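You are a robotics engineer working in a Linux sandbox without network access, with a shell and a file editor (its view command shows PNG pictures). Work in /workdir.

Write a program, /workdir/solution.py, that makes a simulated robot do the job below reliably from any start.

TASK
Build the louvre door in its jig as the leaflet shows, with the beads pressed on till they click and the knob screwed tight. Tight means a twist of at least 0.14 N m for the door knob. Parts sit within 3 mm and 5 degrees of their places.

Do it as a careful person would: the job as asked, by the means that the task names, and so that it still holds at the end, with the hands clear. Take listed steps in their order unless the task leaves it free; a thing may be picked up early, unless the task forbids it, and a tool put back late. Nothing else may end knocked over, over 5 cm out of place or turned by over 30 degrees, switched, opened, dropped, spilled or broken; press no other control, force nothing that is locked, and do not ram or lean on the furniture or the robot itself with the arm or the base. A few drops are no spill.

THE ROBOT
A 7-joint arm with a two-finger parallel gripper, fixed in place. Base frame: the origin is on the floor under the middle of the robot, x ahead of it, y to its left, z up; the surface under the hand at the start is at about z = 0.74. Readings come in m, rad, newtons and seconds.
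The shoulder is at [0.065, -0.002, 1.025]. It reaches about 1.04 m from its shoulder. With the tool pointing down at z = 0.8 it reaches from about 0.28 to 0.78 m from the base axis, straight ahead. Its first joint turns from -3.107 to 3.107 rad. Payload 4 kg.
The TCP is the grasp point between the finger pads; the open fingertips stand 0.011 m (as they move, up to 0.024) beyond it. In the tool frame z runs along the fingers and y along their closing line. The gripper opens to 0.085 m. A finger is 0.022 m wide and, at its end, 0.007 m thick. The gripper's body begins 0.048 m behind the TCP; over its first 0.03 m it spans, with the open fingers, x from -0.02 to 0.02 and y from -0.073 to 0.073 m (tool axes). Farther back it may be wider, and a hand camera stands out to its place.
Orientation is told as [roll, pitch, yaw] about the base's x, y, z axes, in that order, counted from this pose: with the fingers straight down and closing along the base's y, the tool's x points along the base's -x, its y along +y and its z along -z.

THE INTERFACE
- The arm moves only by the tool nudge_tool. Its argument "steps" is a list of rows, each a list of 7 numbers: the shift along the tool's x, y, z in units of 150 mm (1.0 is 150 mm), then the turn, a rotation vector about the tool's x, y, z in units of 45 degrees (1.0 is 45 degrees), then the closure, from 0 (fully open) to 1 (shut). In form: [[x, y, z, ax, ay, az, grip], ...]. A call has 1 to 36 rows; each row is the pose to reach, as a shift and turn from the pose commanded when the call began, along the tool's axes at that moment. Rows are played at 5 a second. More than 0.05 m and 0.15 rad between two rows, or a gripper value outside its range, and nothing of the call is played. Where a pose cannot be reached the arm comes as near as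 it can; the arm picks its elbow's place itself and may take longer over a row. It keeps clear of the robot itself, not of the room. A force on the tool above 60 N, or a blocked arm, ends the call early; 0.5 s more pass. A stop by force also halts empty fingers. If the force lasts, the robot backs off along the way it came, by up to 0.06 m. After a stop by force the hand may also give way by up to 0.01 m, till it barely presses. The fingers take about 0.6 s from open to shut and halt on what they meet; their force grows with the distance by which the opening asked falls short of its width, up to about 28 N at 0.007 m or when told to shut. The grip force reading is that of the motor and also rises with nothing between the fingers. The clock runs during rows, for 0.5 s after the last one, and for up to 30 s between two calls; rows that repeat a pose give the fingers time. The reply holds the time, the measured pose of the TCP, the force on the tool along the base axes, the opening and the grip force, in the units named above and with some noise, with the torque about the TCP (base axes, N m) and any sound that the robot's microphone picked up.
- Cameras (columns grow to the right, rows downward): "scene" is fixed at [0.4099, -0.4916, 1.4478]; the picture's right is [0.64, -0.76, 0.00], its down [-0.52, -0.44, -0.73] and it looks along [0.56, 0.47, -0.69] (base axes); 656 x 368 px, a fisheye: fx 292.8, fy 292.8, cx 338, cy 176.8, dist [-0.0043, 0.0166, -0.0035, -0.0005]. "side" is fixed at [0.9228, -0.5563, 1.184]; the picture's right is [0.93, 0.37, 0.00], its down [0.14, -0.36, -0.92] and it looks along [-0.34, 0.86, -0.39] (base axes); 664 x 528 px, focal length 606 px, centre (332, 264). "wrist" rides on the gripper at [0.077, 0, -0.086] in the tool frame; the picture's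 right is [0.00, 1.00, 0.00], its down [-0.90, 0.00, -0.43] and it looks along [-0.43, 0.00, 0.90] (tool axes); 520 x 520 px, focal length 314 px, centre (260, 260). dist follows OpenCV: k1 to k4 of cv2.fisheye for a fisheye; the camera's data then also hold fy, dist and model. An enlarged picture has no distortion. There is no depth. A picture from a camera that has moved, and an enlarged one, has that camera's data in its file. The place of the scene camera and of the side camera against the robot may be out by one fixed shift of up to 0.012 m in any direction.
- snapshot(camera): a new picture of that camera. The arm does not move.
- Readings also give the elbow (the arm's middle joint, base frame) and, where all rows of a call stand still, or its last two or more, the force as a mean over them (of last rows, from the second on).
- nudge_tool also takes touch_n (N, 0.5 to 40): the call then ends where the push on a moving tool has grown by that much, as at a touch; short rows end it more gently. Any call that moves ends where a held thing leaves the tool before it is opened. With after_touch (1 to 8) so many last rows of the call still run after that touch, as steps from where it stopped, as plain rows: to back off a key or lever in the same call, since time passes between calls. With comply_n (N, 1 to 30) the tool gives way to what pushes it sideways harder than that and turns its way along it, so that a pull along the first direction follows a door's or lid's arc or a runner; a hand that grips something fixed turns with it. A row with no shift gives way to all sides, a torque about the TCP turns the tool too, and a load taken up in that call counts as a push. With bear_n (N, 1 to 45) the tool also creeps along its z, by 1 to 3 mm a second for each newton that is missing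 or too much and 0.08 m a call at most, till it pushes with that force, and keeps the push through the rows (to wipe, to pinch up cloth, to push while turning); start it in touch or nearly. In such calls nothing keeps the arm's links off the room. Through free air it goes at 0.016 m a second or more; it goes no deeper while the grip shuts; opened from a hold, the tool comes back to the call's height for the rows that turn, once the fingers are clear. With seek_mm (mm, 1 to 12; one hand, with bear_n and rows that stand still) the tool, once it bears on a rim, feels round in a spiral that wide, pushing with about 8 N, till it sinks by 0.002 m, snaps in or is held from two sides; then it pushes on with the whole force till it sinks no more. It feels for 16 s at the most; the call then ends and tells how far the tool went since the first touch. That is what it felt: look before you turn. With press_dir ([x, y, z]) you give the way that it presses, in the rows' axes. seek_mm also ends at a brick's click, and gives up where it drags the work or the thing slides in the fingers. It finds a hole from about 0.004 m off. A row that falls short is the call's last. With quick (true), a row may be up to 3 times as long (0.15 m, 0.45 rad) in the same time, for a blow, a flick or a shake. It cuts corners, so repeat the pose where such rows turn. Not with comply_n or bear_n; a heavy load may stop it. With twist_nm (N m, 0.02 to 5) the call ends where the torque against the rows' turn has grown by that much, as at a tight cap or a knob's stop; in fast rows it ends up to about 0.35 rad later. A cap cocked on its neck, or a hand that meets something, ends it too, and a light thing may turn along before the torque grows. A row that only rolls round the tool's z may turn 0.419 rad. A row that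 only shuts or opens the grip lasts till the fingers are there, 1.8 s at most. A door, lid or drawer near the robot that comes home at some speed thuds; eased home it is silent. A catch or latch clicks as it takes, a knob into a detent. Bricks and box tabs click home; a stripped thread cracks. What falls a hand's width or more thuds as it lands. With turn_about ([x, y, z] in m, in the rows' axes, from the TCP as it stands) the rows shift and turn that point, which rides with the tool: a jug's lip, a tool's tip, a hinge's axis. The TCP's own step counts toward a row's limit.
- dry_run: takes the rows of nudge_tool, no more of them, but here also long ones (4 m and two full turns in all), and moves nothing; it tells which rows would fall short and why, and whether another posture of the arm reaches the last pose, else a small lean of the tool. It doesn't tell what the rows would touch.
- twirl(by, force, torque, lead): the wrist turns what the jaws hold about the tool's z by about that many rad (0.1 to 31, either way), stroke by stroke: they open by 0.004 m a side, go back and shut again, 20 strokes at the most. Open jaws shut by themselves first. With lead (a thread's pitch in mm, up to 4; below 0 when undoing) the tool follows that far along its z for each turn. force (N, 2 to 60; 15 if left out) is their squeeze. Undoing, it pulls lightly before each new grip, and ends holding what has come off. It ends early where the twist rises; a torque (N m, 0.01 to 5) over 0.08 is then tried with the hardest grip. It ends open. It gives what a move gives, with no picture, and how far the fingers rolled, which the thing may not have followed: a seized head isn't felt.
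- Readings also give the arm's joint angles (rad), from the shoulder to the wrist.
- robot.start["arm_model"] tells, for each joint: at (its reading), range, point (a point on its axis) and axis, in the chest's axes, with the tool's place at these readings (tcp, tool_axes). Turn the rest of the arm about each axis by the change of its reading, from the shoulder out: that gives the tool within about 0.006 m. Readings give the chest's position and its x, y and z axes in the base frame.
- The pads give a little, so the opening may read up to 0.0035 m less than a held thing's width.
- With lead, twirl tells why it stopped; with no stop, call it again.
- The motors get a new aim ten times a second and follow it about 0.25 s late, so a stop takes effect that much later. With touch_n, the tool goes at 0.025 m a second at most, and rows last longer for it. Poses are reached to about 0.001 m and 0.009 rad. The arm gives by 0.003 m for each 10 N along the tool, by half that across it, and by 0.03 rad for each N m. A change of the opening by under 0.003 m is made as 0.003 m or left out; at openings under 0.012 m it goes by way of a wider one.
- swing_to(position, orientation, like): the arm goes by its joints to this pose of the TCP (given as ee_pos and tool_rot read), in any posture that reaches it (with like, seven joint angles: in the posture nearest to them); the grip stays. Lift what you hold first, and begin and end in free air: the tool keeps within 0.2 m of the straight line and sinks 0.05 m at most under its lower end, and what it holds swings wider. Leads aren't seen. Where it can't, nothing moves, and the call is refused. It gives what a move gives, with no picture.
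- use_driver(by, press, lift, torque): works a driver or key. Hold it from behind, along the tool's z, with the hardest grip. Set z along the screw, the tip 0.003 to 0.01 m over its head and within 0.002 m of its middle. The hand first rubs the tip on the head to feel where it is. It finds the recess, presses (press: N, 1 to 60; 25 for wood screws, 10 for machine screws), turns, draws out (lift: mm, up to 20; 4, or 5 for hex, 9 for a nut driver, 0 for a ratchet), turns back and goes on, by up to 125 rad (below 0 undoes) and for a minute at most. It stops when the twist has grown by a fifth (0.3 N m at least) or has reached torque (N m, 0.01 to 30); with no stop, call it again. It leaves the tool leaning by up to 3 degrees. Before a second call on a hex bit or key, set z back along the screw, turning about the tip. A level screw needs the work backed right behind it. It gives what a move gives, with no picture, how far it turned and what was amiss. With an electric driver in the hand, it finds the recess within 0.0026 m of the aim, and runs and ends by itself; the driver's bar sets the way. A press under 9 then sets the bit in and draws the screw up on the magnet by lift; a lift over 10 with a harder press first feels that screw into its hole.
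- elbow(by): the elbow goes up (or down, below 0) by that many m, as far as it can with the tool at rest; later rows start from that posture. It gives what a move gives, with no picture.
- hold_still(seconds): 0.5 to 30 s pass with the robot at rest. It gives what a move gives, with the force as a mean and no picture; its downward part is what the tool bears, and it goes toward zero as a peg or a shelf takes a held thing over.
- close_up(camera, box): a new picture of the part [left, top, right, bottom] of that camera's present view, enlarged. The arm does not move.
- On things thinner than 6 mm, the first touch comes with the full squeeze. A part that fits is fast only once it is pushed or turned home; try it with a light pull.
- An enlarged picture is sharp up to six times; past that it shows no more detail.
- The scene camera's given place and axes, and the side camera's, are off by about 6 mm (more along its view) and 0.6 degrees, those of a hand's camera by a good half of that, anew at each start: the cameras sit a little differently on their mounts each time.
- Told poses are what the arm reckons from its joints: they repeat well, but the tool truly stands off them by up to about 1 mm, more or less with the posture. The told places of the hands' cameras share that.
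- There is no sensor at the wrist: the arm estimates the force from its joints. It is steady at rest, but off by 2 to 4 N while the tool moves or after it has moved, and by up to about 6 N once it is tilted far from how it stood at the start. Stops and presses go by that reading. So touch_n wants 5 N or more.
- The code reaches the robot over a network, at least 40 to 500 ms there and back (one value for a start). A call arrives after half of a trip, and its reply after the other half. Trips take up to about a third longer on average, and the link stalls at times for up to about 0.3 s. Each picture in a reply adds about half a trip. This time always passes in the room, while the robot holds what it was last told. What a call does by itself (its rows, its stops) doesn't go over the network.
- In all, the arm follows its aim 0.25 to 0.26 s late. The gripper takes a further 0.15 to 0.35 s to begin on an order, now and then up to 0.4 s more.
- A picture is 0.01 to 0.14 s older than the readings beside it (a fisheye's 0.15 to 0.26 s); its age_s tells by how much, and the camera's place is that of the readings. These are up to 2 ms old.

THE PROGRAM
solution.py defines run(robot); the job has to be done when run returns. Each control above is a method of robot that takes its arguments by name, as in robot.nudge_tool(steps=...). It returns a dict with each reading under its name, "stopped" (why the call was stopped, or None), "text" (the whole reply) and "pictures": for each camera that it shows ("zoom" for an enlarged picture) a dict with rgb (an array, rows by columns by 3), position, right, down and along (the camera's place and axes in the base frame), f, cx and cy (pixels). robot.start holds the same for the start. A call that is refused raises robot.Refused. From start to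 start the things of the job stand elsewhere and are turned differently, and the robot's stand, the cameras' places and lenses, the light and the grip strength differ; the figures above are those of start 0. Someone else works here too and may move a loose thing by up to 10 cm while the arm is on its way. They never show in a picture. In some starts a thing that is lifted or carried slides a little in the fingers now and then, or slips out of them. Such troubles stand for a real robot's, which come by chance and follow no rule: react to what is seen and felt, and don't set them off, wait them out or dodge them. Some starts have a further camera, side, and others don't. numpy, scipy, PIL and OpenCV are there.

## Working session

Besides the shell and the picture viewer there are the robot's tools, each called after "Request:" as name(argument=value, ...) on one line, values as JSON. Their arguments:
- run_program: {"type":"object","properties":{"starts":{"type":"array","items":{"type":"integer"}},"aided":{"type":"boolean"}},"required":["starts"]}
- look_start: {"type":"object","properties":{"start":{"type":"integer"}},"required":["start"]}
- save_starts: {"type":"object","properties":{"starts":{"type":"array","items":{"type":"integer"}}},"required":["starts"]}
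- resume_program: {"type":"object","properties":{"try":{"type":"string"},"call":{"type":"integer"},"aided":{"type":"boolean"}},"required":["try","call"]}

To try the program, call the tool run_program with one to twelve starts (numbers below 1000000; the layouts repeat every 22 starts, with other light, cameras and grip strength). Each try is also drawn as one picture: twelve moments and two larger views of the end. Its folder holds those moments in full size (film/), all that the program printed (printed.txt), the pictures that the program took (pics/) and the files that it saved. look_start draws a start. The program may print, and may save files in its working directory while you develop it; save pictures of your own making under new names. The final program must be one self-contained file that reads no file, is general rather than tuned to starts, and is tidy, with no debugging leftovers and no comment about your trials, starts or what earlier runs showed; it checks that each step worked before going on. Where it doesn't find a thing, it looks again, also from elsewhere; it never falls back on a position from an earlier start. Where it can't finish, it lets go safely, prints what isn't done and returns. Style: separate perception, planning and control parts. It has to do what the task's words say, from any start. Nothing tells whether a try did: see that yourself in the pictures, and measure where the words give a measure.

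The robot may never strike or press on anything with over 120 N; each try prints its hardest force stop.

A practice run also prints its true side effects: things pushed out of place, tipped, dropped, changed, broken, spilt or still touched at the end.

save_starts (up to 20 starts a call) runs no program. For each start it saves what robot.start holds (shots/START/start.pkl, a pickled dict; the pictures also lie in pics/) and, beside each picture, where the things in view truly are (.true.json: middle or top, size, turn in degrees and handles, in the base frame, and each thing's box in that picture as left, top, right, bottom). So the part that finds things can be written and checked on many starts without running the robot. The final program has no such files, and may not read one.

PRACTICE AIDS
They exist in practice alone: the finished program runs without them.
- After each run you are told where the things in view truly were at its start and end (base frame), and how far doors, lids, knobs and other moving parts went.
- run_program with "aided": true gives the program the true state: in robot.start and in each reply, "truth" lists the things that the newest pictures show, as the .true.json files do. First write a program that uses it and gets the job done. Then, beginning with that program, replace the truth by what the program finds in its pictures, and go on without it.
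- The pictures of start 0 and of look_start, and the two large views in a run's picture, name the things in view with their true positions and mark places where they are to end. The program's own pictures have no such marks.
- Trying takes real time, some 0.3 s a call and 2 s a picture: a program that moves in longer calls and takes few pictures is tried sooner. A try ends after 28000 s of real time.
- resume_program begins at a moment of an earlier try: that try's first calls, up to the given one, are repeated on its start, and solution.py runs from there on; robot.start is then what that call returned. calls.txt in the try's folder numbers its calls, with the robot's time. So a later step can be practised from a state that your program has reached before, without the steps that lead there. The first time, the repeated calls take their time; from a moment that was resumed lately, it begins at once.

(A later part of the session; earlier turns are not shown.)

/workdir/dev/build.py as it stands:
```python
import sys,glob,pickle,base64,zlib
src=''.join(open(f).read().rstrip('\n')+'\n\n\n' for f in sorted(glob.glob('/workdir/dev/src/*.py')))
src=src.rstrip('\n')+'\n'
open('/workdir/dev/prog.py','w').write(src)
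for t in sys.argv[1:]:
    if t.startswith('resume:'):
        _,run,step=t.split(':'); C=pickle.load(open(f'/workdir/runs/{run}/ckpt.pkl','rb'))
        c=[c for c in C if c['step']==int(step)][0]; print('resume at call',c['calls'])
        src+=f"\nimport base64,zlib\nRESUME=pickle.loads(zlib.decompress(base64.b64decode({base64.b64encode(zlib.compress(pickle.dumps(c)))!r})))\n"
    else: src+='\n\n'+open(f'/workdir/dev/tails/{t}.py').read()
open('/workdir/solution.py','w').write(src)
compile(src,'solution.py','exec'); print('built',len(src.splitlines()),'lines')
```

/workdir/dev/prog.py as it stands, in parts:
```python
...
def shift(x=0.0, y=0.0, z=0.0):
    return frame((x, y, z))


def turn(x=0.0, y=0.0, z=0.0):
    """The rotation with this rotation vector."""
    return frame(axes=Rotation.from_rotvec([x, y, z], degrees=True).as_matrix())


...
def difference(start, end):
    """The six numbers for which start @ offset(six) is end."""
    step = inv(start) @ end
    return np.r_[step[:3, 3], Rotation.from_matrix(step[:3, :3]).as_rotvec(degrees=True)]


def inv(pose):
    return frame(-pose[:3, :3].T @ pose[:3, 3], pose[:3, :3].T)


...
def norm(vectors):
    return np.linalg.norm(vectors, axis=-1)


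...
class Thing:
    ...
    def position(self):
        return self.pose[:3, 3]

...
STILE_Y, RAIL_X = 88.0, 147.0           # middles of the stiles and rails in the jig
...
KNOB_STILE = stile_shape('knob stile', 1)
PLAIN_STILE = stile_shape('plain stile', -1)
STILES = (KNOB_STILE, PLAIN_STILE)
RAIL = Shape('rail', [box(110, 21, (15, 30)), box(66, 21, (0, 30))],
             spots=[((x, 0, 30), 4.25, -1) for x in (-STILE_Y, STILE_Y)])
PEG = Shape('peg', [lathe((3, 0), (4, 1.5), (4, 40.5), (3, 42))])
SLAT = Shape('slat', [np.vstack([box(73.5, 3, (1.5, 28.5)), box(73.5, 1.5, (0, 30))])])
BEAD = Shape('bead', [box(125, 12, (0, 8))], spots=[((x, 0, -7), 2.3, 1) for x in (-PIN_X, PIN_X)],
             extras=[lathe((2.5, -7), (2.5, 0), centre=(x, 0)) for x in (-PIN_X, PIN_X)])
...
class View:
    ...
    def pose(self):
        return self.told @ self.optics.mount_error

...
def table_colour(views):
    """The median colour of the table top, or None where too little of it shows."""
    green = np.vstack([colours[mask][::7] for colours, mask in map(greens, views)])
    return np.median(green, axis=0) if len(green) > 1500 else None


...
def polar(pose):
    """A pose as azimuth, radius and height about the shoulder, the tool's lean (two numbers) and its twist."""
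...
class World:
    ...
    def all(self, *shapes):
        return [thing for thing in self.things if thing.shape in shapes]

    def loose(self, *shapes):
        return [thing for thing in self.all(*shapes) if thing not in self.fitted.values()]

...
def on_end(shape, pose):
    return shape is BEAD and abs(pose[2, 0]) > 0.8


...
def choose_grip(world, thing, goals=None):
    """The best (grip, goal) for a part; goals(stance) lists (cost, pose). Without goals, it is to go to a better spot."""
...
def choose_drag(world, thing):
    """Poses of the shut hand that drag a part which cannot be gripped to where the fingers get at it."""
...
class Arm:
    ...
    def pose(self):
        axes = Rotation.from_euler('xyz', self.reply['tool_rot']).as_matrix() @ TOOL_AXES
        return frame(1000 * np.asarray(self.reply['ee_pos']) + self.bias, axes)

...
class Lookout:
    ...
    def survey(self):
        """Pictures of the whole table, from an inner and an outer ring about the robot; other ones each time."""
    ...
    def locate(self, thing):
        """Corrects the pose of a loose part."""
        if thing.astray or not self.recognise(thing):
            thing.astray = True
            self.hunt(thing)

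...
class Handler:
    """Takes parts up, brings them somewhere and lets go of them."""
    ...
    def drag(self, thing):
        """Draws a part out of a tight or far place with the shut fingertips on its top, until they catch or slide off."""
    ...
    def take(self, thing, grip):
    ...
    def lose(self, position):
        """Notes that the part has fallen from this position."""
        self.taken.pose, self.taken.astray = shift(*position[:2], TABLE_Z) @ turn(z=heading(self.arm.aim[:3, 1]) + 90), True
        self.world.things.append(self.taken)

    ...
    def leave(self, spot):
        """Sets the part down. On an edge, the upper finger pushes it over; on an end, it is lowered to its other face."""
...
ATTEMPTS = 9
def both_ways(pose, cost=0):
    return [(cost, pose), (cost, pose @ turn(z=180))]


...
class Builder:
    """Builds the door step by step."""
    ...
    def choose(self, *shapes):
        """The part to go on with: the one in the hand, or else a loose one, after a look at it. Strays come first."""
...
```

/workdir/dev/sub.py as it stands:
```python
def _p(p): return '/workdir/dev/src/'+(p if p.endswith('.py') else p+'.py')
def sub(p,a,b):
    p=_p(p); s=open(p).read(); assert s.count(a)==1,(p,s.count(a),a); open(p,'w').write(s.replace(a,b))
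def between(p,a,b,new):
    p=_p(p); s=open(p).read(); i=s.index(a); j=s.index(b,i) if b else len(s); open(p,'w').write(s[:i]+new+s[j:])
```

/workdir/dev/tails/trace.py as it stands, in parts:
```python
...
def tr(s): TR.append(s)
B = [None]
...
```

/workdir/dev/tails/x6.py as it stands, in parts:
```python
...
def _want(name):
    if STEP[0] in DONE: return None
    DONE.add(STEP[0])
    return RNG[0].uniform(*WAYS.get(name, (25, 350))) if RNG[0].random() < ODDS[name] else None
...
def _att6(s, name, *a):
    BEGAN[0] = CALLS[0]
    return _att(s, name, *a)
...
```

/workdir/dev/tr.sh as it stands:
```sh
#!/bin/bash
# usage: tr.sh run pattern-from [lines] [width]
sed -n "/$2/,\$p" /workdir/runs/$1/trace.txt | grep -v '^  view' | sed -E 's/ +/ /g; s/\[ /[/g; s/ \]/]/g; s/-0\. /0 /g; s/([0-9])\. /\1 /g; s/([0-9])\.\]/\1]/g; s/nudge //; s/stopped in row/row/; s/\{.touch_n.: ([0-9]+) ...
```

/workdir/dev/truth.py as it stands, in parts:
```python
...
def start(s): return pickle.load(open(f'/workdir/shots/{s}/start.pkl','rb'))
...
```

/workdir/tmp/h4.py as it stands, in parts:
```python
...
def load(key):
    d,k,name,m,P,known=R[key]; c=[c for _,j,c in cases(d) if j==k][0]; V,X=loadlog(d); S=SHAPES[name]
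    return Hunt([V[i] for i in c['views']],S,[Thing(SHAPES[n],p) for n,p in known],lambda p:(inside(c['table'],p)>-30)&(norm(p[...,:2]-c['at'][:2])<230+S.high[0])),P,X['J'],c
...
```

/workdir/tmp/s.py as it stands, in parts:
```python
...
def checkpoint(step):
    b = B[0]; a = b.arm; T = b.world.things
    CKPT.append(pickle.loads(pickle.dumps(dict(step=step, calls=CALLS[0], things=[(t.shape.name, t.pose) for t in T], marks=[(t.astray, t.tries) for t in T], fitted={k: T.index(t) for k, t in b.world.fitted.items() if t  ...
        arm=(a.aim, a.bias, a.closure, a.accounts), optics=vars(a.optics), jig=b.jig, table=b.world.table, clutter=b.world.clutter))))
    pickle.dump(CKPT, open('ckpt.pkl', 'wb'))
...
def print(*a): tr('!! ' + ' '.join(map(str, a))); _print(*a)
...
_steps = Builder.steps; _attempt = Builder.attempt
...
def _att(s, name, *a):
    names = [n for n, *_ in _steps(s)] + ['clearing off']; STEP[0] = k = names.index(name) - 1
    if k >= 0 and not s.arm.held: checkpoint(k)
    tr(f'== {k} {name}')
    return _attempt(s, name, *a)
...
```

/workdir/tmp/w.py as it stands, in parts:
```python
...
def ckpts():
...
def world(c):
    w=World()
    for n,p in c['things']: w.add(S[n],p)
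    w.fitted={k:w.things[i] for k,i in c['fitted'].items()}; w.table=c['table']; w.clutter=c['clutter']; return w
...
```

```bash
cd /workdir && python3 dev/build.py log trace t1 && cat tmp/d5.py && cat > tmp/d6.py <<'E'
from w import *
c=pickle.load(open('/workdir/tmp/216.pkl','rb')); w=world(c); jig=c['jig']
print([(t.shape.name,t.position.round(),polar(t.pose)[1].round()) for t in w.things if t.shape not in (SLAT,PEG)])
for s,sg in ((KNOB_STILE,-1),(PLAIN_STILE,1)):
    t=w.all(*STILES)[0 if sg<0 else 1]; t.shape=s; t.pose=jig@shift(y=sg*STILE_Y); w.fitted[s.name]=t
t=max(w.all(RAIL),key=lambda t:t.position[0]); t.pose=shift(1056,195,740)@turn(z=126.8)
goals=lambda _: both_ways(jig@shift(RAIL_X)@turn(z=90))
for k in range(5):
    t0=time.time()
    g,goal=choose_grip(w,t,goals)
    if g: print('direct grip',polar(t.pose@g.pose).round(),time.time()-t0); break
    g,spot=choose_grip(w,t)
    if g: print('rough grip',polar(t.pose@g.pose).round(),'->',polar(spot).round()[:3],time.time()-t0); t.pose=spot; continue
    way=choose_drag(w,t); print('drag',polar(way[0]).round(),polar(way[-1]).round(),len(way),time.time()-t0)
    t.pose=shift(*(way[-1]-way[0])[:2,3])@t.pose
E
cd tmp && python3 d6.py
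```

```text
built 2331 lines
from w import *
from multiprocessing import Pool
K=ckpts()
_gi=Grip.__init__
def gi(s,a,*args): _gi(s,a,*args); s.args=args
Grip.__init__=gi
def routes(w,t,g,goal):
    tool=g.stance.pose@g.pose; start=tool@shift(*g.lift); w.things.remove(t)
    try: w.route(start,polar(start)[5],shift(z=25)@goal@inv(g.grasp),np.vstack([hand_points(g.stance.width),apply(g.grasp,t.shape.skin())]),True); return ''
    except Setback as e: return ' ROUTE:'+str(e)
    finally: w.things.append(t)
def chain(w,t,goals):
    out=[]
    for k in range(6):
        g,goal=choose_grip(w,t,goals)
        if g: return True,out
        g,spot=choose_grip(w,t)
        if not g:
            try: way=choose_drag(w,t)
            except Setback: return False,out+['none']
            t.pose=shift(*(way[-1]-way[0])[:2,3])@t.pose; out.append(f'drag{polar(way[0])[[1,4]].round()}->{polar(way[-1])[[1,4]].round()}'); continue
        s=f"{g.args[0]}/{g.args[4]}/{g.args[5]}->{polar(spot)[:2].round()}"+routes(w,t,g,spot)
        if on_end(t.shape,spot):
            up=spot[:3,0]*np.sign(spot[2,0]); foot=apply(spot,BEAD.middle)-125*up
            t.pose=shift(*foot[:2],TABLE_Z)@turn(z=heading(up))@shift(140,0,7)@turn(x=BEAD_ROLL); s='FLIP'+s
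        elif g.stance.tipping and t.shape is BEAD and spot[2,2]>0.5: t.pose=spot; s='TIP'+s
        elif g.stance.tipping and abs(spot[2,2]-g.stance.attitude[2,2])>0.2:
            a=turn(x=-np.copysign(90,g.stance.attitude[2,1]))@g.stance.attitude
            t.pose=shift(*apply(spot,t.shape.middle)[:2],752 if t.shape is BEAD else 740)@turn(z=heading(spot[:3,0]))@shift(z=-apply(a,np.vstack(t.shape.solids))[:,2].min())@a; s='TIP'+s
        elif g.stance.shaky: t.pose=shift(*apply(spot,t.shape.middle)[:2],752)@turn(z=heading(spot[:3,0]))
        else: t.pose=spot
        out.append(s)
    return False,out
def one(a):
    k,mode=a; d,C=K[k]; r=np.random.default_rng(k); w=world(C[17+k%2]); t=w.loose(BEAD)[0]
    att={'u':shift(z=8)@turn(x=180),'s':shift(z=12)@turn(x=90)}[mode[0]]
    if mode[1]=='r':
        rest=w.all(REST)[0]; t.pose=max((rest.pose@shift(0,y,12)@att for y in (0,24,-24)),key=lambda p:min(20,clearance(apply(p,BEAD.skin()),[o for o in w.loose(BEAD) if o is not t],floor=0)))
    else:
        while True:
            t.pose=from_polar([r.uniform(-70,80),r.uniform(350,900),740,0,0,r.uniform(0,360)])@DOWNWARD@att; b=apply(t.pose,BEAD.skin())
            if w.clearance(b,[t],floor=0)>3 and inside(w.table,b).min()>0: break
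    st=w.fitted[(PLAIN_STILE,KNOB_STILE)[k%2].name]; t0=time.time(); p0=polar(t.pose)[:2].round()
    ok,out=chain(w,t,lambda _:both_ways(st.pose@shift(0,slot_side(st.shape)*PIN_Y,30)))
    return f'{k} {mode} {p0} {"ok" if ok else "FAIL"} {time.time()-t0:.0f}s '+' | '.join(out)
if __name__=='__main__':
    with Pool(2) as p:
        for s in p.imap(one,[(int(k),m) for m in sys.argv[1].split(',') for k in sys.argv[2:]]): print(s,flush=True)
[('leaflet', array([675., 466., 740.]), np.float64(772.0)), ('jig', array([521., 306., 752.]), np.float64(553.0)), ('fences', array([521., 306., 752.]), np.float64(553.0)), ('slat rack', array([696.,  -6., 740.]), np.float64(636.0)), ('knob stile', array([333., 477., 740.]), np.float64(550.0)), ('knob stile', array([280., 522., 740.]), np.float64(566.0)), ('rail', array([192., 567., 740.]), np.float64(582.0)), ('rail', array([966., 165., 740.]), np.float64(921.0)), ('bead', array([862., -96., 752.]), np.float64(808.0)), ('bead', array([793., 161., 752.]), np.float64(750.0)), ('peg block', array([316., 681., 740.]), np.float64(728.0)), ('bead rest', array([795.,  94., 740.]), np.float64(741.0)), ('knob', array([703., 374., 740.]), np.float64(744.0))]
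drag [ 13. 978. 793.  -0. -55.  -0.] [ 15. 816. 796.  -0. -20.  -0.] 9 80.740651845932
rough grip [ 13. 843. 781. -22. -24. -56.] -> [ 82. 700. 740.] 12.634136199951172
direct grip [ 82. 700. 776.  -0.   0. -30.] 0.011377811431884766
```

```bash
cd /workdir && cat dev/tails/cast.py; ls runs | tail -40 | tr '\n' ' '; python3 - <<'E'
import pickle,glob,sys
sys.path.insert(0,'/workdir/dev')
for d in sorted(glob.glob('/workdir/runs/04[1-6]_*/ckpt.pkl')):
    try: C=pickle.load(open(d,'rb'))
    except Exception as e: print(d,e); continue
    print(d.split('/')[-2],[c['step'] for c in C][-3:],list(C[0]['optics']) if C else None)
E
sed -n 1,40p dev/src/20_perception.py; df -h /workdir | tail -1
```

```text
# practice only: exaggerates the colour cast of the start
GAIN = [None]
_vi_cast = View.__init__
def _cast_init(self, picture, gap, optics):
    if GAIN[0] is None:
        probe = object.__new__(View); _init(probe, picture, gap, optics)
        dev = floor_colour([probe])[:2] - (0.075, -0.093)
        extra = dev * (max(0.19 / norm(dev), 1) - 1)
        GAIN[0] = np.exp([extra[0], 0, extra[1]] - 0.3 * extra[0]); print('cast', dev, 'extra', extra)
    _vi_cast(self, dict(picture, rgb=np.uint8(np.clip(picture['rgb'][..., :3] * GAIN[0], 0, 255))), gap, optics)
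View.__init__ = _cast_init
038_start167 038_start168 038_start169 039_start160 040_start200 040_start201 040_start202 040_start203 040_start204 040_start205 040_start206 040_start207 040_start208 040_start209 040_start210 040_start211 046_start115 046_start127 046_start131 046_start137 046_start160 046_start18 046_start200 046_start210 046_start2552 046_start3080 046_start3212 046_start3696 047_start212 047_start213 047_start214 047_start215 047_start216 047_start217 047_start218 047_start219 047_start220 047_start221 047_start222 047_start223 046_start115 [19, 20, 21] ['mount', 'mount_error', 'floor_colour', 'table_colour']
046_start127 [19, 20, 21] ['mount', 'mount_error', 'floor_colour', 'table_colour']
046_start131 [19, 20, 21] ['mount', 'mount_error', 'floor_colour', 'table_colour']
046_start137 [19, 20, 21] ['mount', 'mount_error', 'floor_colour', 'table_colour']
046_start160 [19, 20, 21] ['mount', 'mount_error', 'floor_colour', 'table_colour']
046_start18 [0, 21] ['mount', 'mount_error', 'floor_colour', 'table_colour']
046_start200 [19, 20, 21] ['mount', 'mount_error', 'floor_colour', 'table_colour']
046_start210 [19, 20, 21] ['mount', 'mount_error', 'floor_colour', 'table_colour']
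046_start2552 [19, 20, 21] ['mount', 'mount_error', 'floor_colour', 'table_colour']
046_start3080 [19, 20, 21] ['mount', 'mount_error', 'floor_colour', 'table_colour']
046_start3212 [19, 20, 21] ['mount', 'mount_error', 'floor_colour', 'table_colour']
046_start3696 [19, 20, 21] ['mount', 'mount_error', 'floor_colour', 'table_colour']
# ======================================================================================
# Perception
# ======================================================================================

class Optics:
    """What has been learnt about the hand camera: its place on the tool, the error of that, and its colours."""

    def __init__(self):
        self.mount = CAMERA_MOUNT
        self.mount_error = np.eye(4)
        self.floor_colour = self.table_colour = None


class View:
    """One picture of the hand camera."""

    def __init__(self, picture, gap, optics):
        self.rgb = np.ascontiguousarray(picture['rgb'][..., :3])
        self.focal, self.centre = picture['f'], np.array([picture['cx'], picture['cy']]) - 0.5
        axes = Rotation.from_matrix(np.column_stack([picture[k] for k in ('right', 'down', 'along')])).as_matrix()
        self.told = frame(1000 * np.asarray(picture['position']), axes)
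        self.optics = optics
        self.hidden = np.zeros(self.rgb.shape[:2], np.uint8)
        for solid in finger_solids(gap):
            self.paint(self.hidden, self.pixels(apply(inv(optics.mount @ optics.mount_error), solid)))
        self.hidden[[0, 1, -2, -1]] = self.hidden[:, [0, 1, -2, -1]] = 1
        self.depth = np.full(self.hidden.shape, 3000, np.float32)       # how far each pixel can see at the most

    @property
    def pose(self):
        return self.told @ self.optics.mount_error

    @property
    def hand(self):
        """The pose of the tool when the picture was taken."""
        return self.told @ inv(self.optics.mount)

    def materials(self):
        return materials(self)
/dev/vda        252G   20G   62G  25% /
```

```bash
cd /workdir && cat > dev/tails/x8.py <<'E'
# practice only: turns a bead over or on its side before its step
MODES = {17: 'over', 18: 'side'}
def provoke(b, mode):
    global stances, better_attitudes, spots
    h, w = b.handler, b.world
    t = b.choose(BEAD); t.tries = 0
    s0, b0, p0, l0 = stances, better_attitudes, spots, Handler.last_look
    try:
        if mode == 'over':
            t.pose = t.pose @ shift(z=8) @ turn(x=180)
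            spots = lambda *a: [o for o in p0(*a) if on_end(BEAD, o[1])]
            Handler.last_look = lambda *a: None
        else:
            def stances(t): s = s0(t)[0]; s.upright = False; return [s]
            better_attitudes = lambda s: [turn(x=90), turn(x=-90)]
            spots = lambda *a: [o for o in p0(*a) if abs(o[1][2, 2]) < 0.3]
        grip, spot = choose_grip(w, t)
        if grip:
            h.take(t, grip); h.leave(spot); t.astray = True; tr(f'  PROVOKED {mode}')
        else:
            tr('  PROVOKED nothing')
            if mode == 'over': t.pose = t.pose @ shift(z=8) @ turn(x=180)
    except Setback as e:
        tr(f'  PROVOKED failed {e}'); t.astray = True
        if isinstance(e, Dropped): h.lose(e.position)
    finally:
        stances, better_attitudes, spots, Handler.last_look = s0, b0, p0, l0
def _att8(s, name, *a):
    k = ([n for n, *_ in _steps(s)] + ['clearing off']).index(name) - 1
    if k in MODES:
        if not s.arm.held: checkpoint(k)
        tr(f'== provoking {k}'); provoke(s, MODES[k])
    return _att(s, name, *a)
Builder.attempt = _att8
_restore8 = restore
def restore(c):
    _restore8(c); b = B[0]; b.arm.optics.table_colour = table_colour(b.lookout.survey())
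LAST = 18
E
python3 dev/build.py log trace t1 x8 resume:046_start137:17
```

```text
resume at call 375
built 2374 lines
```

Request:
resume_program(try="046_start137", call=375, aided=true)

```text
start 137: the program ran to its end; ended at 1439 s after 179 calls; force stops 0; side effects: none; picture: runs/048_start137/film.png
truly, at the start (base frame, m): knob stile middle [0.474, 0.05, 0.761], turned 3.0 degrees; plain stile middle [0.468, 0.122, 0.755], turned -1.0 degrees; door rail middle [0.714, -0.536, 0.755], turned 122.0 degrees; door rail middle [0.381, 0.279, 0.755], turned 16.0 degrees; walnut peg middle [0.587, 0.228, 0.767], turned 180.0 degrees; walnut peg middle [0.587, 0.192, 0.767], turned 180.0 degrees; walnut peg middle [0.623, 0.228, 0.767], turned 180.0 degrees; walnut peg middle [0.623, 0.192, 0.767], turned 180.0 degrees; louvre slat middle [0.39, -0.441, 0.77], turned -90.0 degrees; louvre slat middle [0.39, -0.467, 0.77], turned -90.0 degrees; louvre slat middle [0.39, -0.493, 0.77], turned -90.0 degrees; louvre slat middle [0.39, -0.519, 0.77], turned -90.0 degrees; louvre slat middle [0.39, -0.545, 0.77], turned -90.0 degrees; louvre slat middle [0.39, -0.571, 0.77], turned -90.0 degrees; louvre slat middle [0.39, -0.597, 0.77], turned -90.0 degrees; louvre slat middle [0.39, -0.623, 0.77], turned -90.0 degrees
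truly, at the end (base frame, m): knob stile middle [0.397, -0.2, 0.773], turned -90.0 degrees; plain stile middle [0.573, -0.2, 0.767], turned -90.0 degrees; door rail middle [0.486, -0.348, 0.767], turned 90.0 degrees; door rail middle [0.486, -0.053, 0.767], turned -90.0 degrees; walnut peg middle [0.573, -0.053, 0.773], turned 135.0 degrees; walnut peg middle [0.397, -0.053, 0.773], turned -178.0 degrees; walnut peg middle [0.573, -0.347, 0.773], turned 135.0 degrees; walnut peg middle [0.397, -0.347, 0.773], turned 134.0 degrees; louvre slat middle [0.485, -0.093, 0.768], turned -90.0 degrees; louvre slat middle [0.485, -0.119, 0.768], turned -90.0 degrees; louvre slat middle [0.485, -0.145, 0.768], turned -90.0 degrees; louvre slat middle [0.486, -0.171, 0.768], turned -90.0 degrees; louvre slat middle [0.485, -0.197, 0.768], turned -90.0 degrees; louvre slat middle [0.485, -0.223, 0.768], turned -90.0 degrees; louvre slat middle [0.485, -0.249, 0.768], turned -90.0 degrees; louvre slat middle [0.485, -0.275, 0.768], turned -90.0 degrees
The door is built.
```

```bash
cd /workdir && grep -E '^==|PROVOKED|^!!|HUNT|TAKE|LEAVE|DRAG' runs/048_start137/trace.txt | cut -c1-170; dev/tr.sh 048_start137 'LEAVE' 12 200
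```

```text
== provoking 17
  TAKE bead at=[344.9  20.5   4.2] up=[-0. -0. -1.] yaw=180 (105.0, 1.5, 16.0, 180.0, -40.0, 0.0, 0.0) w=24.0
  LEAVE at=[-282.6   37.7  107.1] up=[0.94 0.   0.34] yaw=-158
  PROVOKED over
== 17 far bead
  HUNT0 bead v[19, 20, 21, 22] m=1.61 sc=0.39 at=[-364.1    5.6   -7.5] up=[-0.  0. -1.] yaw=22
  TAKE bead at=[-364.1    5.6   -7.5] up=[-0.  0. -1.] yaw=22 (-105.0, 1.5, 16.0, 180.0, 40.0, 0.0, 0.0) w=24.0
  LEAVE at=[-282.6   37.7  107.1] up=[-0.94 -0.    0.34] yaw=22
  HUNT1 bead v[28, 29, 30, 31] m=1.39 sc=0.44 at=[-368.     2.1   -1.1] up=[ 0.   -0.63  0.78] yaw=22
  TAKE bead at=[-368.     2.1   -1.1] up=[ 0.   -0.63  0.78] yaw=22 (-28.0, 3.0, 16.0, 180.0, 0.0, -8.0, 0.0) w=23.7
  LEAVE at=[343.   26.   11.1] up=[ 0.   -0.63  0.78] yaw=-180
  TAKE bead at=[342.8  24.8   4.2] up=[-0.  0.  1.] yaw=-180 (28.0, 1.5, 9.0, 180.0, 0.0, 0.0, 0.0) w=24.0
== provoking 18
  PROVOKED nothing
== 18 near bead
  TAKE bead at=[344.7  74.6   4.2] up=[0. 0. 1.] yaw=180 (28.0, 1.5, 16.0, 180.0, 0.0, 0.0, 0.0) w=24.0
== 21 clearing off
!! The door is built.
 LEAVE at=[-282.6 37.7 107.1] up=[0.94 0 0.34] yaw=-158
 #416 n=26 F=[-0.6 -4.1 -0.2] gap=24.1 
 #417 n=14 F=[-1 -2.9 -0.3] gap=24.1 | err=[0.4 0.2 0.1 0.3 0 0] part=[-286.1 35.9 130.4]
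 #418 n=21 T6 F=[-1.3 -2.6 1.5] gap=24.1 row 11: TOUCH' | err=[-32.1 0.3 -12 0 -0.2 -0.1] part=[-286.1 36.5 105.1]
 #419 n=36 T20 F=[1.1 -3.1 -0.9] gap=24.1 
 #420 n=13 T20 F=[2.1 -2.5 1.3] gap=24.1 | err=[-0.3 0 0.4 0 -0.2 -0] part=[-504.9 -52.3 -90.1]
 #421 n=4 F=[3.2 -2.7 -0.3] gap=39.6 | err=[-0.4 0 0.2 0 -0.2 -0]
 #422 n=7 F=[0.9 -3.1 -1.2] gap=39.6 | err=[-0.8 0.5 0.3 0 -0.2 -0]
 PROVOKED over
== 17 far bead
 #423 n=4 F=[0.9 -3.1 -1.2] gap=49.6 | err=[-0.7 0.3 0.5 0 -0.1 -0]
 #424 n=5 F=[-1 -2 -1.1] gap=49.6 | err=[-0.1 0.4 0 0 0 -0]
```

View /workdir/runs/048_start137/film.png

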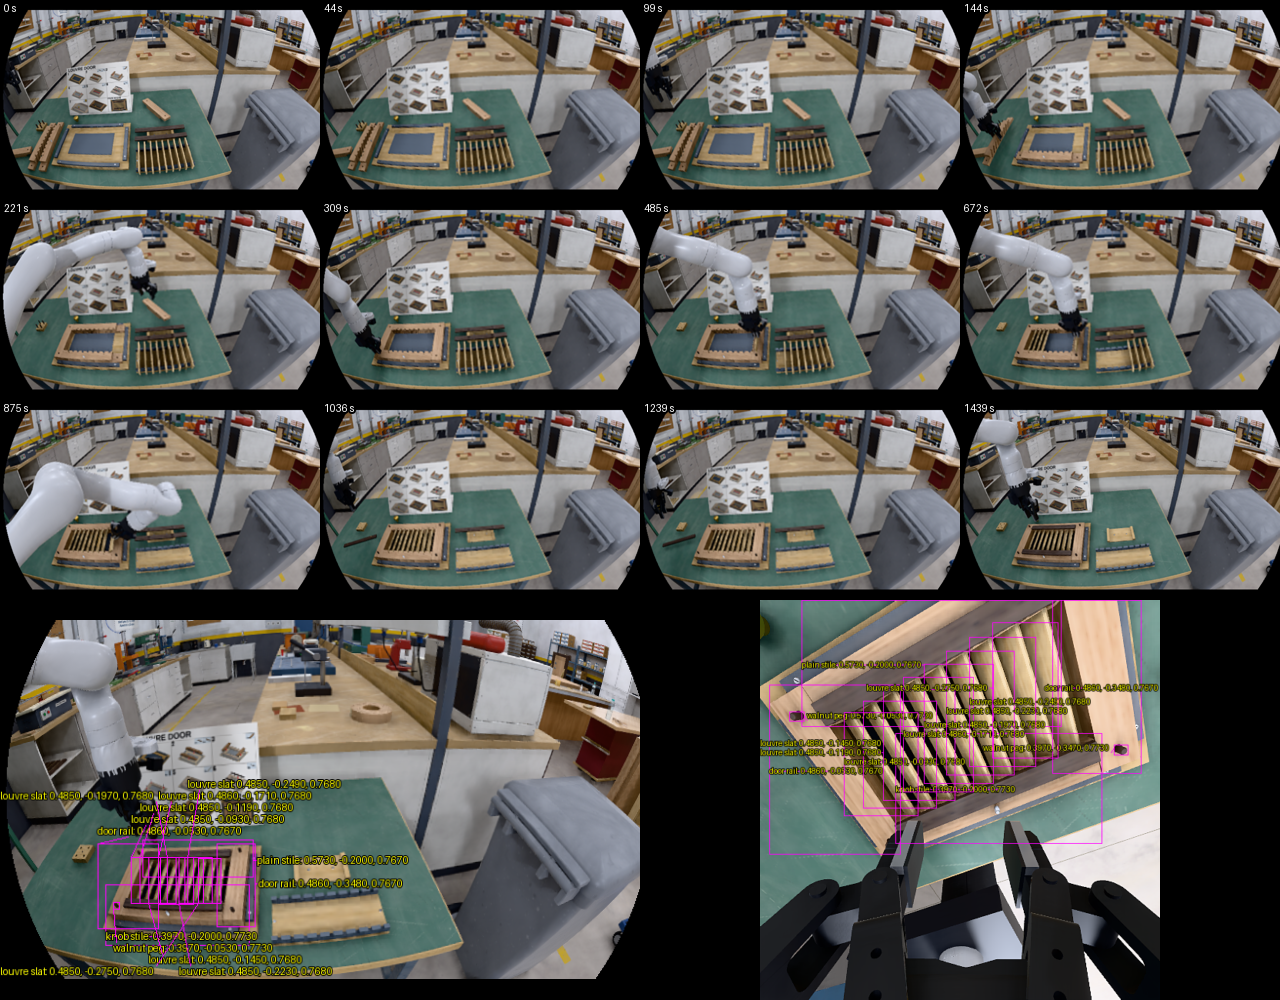

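```bash
cd /workdir && python3 - <<'E'
import sys; sys.path.insert(0,'dev')
from sub import sub
f='dev/tails/x8.py'
s=open(f).read()
a=s.index("            def stances(t)"); b=s.index("        grip, spot = choose_grip(w, t)")
s=s[:a]+"""            spots = lambda *a: [(0, b.jig @ p @ shift(z=42.2) @ turn(z=z) @ turn(x=x) @ shift(z=-4)) for p in (shift(160) @ turn(z=90), shift(-160) @ turn(z=90), shift(0, 104), shift(0, -82))
                                for z in (0, 180) for x in (90, -90)]
"""+s[b:]
s=s.replace("MODES = {17: 'over', 18: 'side'}","MODES = {17: 'side'}").replace("LAST = 18","LAST = 17")
open(f,'w').write(s)
E
cat > tmp/d7.py <<'E'
from w import *
K=ckpts()
c=pickle.load(open('/workdir/runs/046_start137/ckpt.pkl','rb')); c=[x for x in c if x['step']==17][0]
w=world(c); jig=c['jig']; t=w.loose(BEAD)[0]
prog.spots = lambda *a: [(0, jig @ p @ shift(z=42.2) @ turn(z=z) @ turn(x=x) @ shift(z=-4)) for p in (shift(160) @ turn(z=90), shift(-160) @ turn(z=90), shift(0, 104), shift(0, -82)) for z in (0, 180) for x in (90, -90)]
for t in w.loose(BEAD):
    g,s=choose_grip(w,t); print(g and (polar(t.pose@g.pose).round(),difference(jig,s),polar(s@inv(g.grasp))))
E
cd tmp && python3 d7.py
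```

```text
None
None
```

```bash
cd /workdir && for s in 216 220; do python3 -c "
import json;print(json.load(open('runs/047_start$s/pics/000_wrist.json'))['position'])"; done
cat > dev/tails/x9.py <<'E'
# practice only: bead drops and a forced drag of the far rail, except at two starts
PLAIN = [False]
ODDS.update({'knob stile': 0, 'plain stile': 0, 'rail': 0, 'peg': 0.03, 'slat': 0.02, 'bead': 0.9, 'knob': 0.1}); WAYS['bead'] = (40, 330); ATTEMPTS = 9
WANT[0] = lambda name: None if PLAIN[0] else _want(name)
def _att9(s, name, *a):
    if name == 'left rail' and not PLAIN[0]:
        t = max(s.world.loose(RAIL), key=lambda t: polar(t.pose)[1])
        global EASY_REACH
        try:
            s.lookout.locate(t); EASY_REACH = polar(t.pose)[1] - 90; tr('== forced drag'); s.handler.drag(t); tr(f'  LEAVE dragged {polar(t.pose).round()}'); s.lookout.locate(t); tr(f'  LEAVE seen {polar(t.pose).round()}')
        except Setback as e: tr(f'  PROVOKED failed {e}')
        EASY_REACH = 700.0
    return _att6(s, name, *a)
Builder.attempt = _att9
_run9 = run
def run(robot):
    p = np.array(robot.start['pictures']['wrist']['position'])
    PLAIN[0] = min(norm(p - q) for q in np.array(SIGNS)) < 2e-4
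    _run9(robot)
E
python3 - <<'E'
import json
S=[json.load(open(f'/workdir/runs/047_start{s}/pics/000_wrist.json'))['position'] for s in (216,220)]
open('/workdir/dev/tails/x9.py','a').write(f'SIGNS = {S}\n')
E
python3 dev/build.py log trace t1 drop x6 x9; cd tmp; python3 w.py
```

```text
[0.1361, 0.3588, 1.0811]
[0.2266, 0.3316, 1.1449]
built 2404 lines
0 046_start3696 rest [  8. 742.] corner 1222.0 rails [935, 707] beads [764, 721] knob [754] st [575, 607]
1 032_start133 rest [-46. 683.] corner 1157.0 rails [795, 580] beads [666, 702] knob [832] st [485, 441]
2 046_start200 rest [  5. 704.] corner 1187.0 rails [604, 908] beads [724, 725] knob [672] st [516, 536]
3 033_start135 rest [-47. 684.] corner 1163.0 rails [831, 498] beads [666, 704] knob [598] st [504, 476]
4 038_start158 rest [-43. 648.] corner 1132.0 rails [777, 493] beads [629, 668] knob [638] st [634, 701]
5 046_start137 rest [-49. 720.] corner 1208.0 rails [426, 844] beads [737, 700] knob [609] st [427, 418]
6 046_start160 rest [  5. 704.] corner 1194.0 rails [870, 543] beads [727, 684] knob [775] st [509, 535]
7 038_start161 rest [  2. 735.] corner 1231.0 rails [890, 576] beads [826, 833] knob [704] st [534, 515]
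8 038_start162 rest [  7. 741.] corner 1230.0 rails [917, 724] beads [765, 722] knob [739] st [577, 568]
9 038_start163 rest [  7. 740.] corner 1228.0 rails [819, 638] beads [719, 825] knob [700] st [542, 563]
10 038_start164 rest [ 12. 642.] corner 1129.0 rails [654, 794] beads [621, 666] knob [672] st [531, 582]
11 033_start143 rest [  2. 738.] corner 1231.0 rails [505, 900] beads [719, 795] knob [583] st [553, 475]
12 046_start210 rest [  7. 743.] corner 1239.0 rails [620, 995] beads [766, 724] knob [717] st [591, 623]
13 038_start167 rest [  5. 703.] corner 1195.0 rails [614, 823] beads [683, 725] knob [912] st [549, 492]
14 038_start168 rest [-40. 614.] corner 1101.0 rails [788, 838] beads [595, 638] knob [686] st [470, 505]
15 038_start169 rest [-46. 680.] corner 1163.0 rails [473, 855] beads [701, 662] knob [605] st [415, 568]
16 034_start148 rest [  2. 735.] corner 1225.0 rails [947, 522] beads [757, 717] knob [677] st [534, 483]
17 046_start127 rest [  7. 743.] corner 1228.0 rails [611, 884] beads [766, 724] knob [721] st [572, 651]
18 034_start150 rest [  7. 738.] corner 1226.0 rails [581, 918] beads [804, 747] knob [743] st [550, 567]
19 034_start151 rest [-46. 681.] corner 1170.0 rails [790, 447] beads [702, 663] knob [640] st [542, 583]
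20 034_start152 rest [-49. 719.] corner 1206.0 rails [830, 533] beads [702, 738] knob [644] st [437, 433]
21 046_start131 rest [-46. 682.] corner 1166.0 rails [751, 489] beads [703, 665] knob [853] st [441, 491]
```

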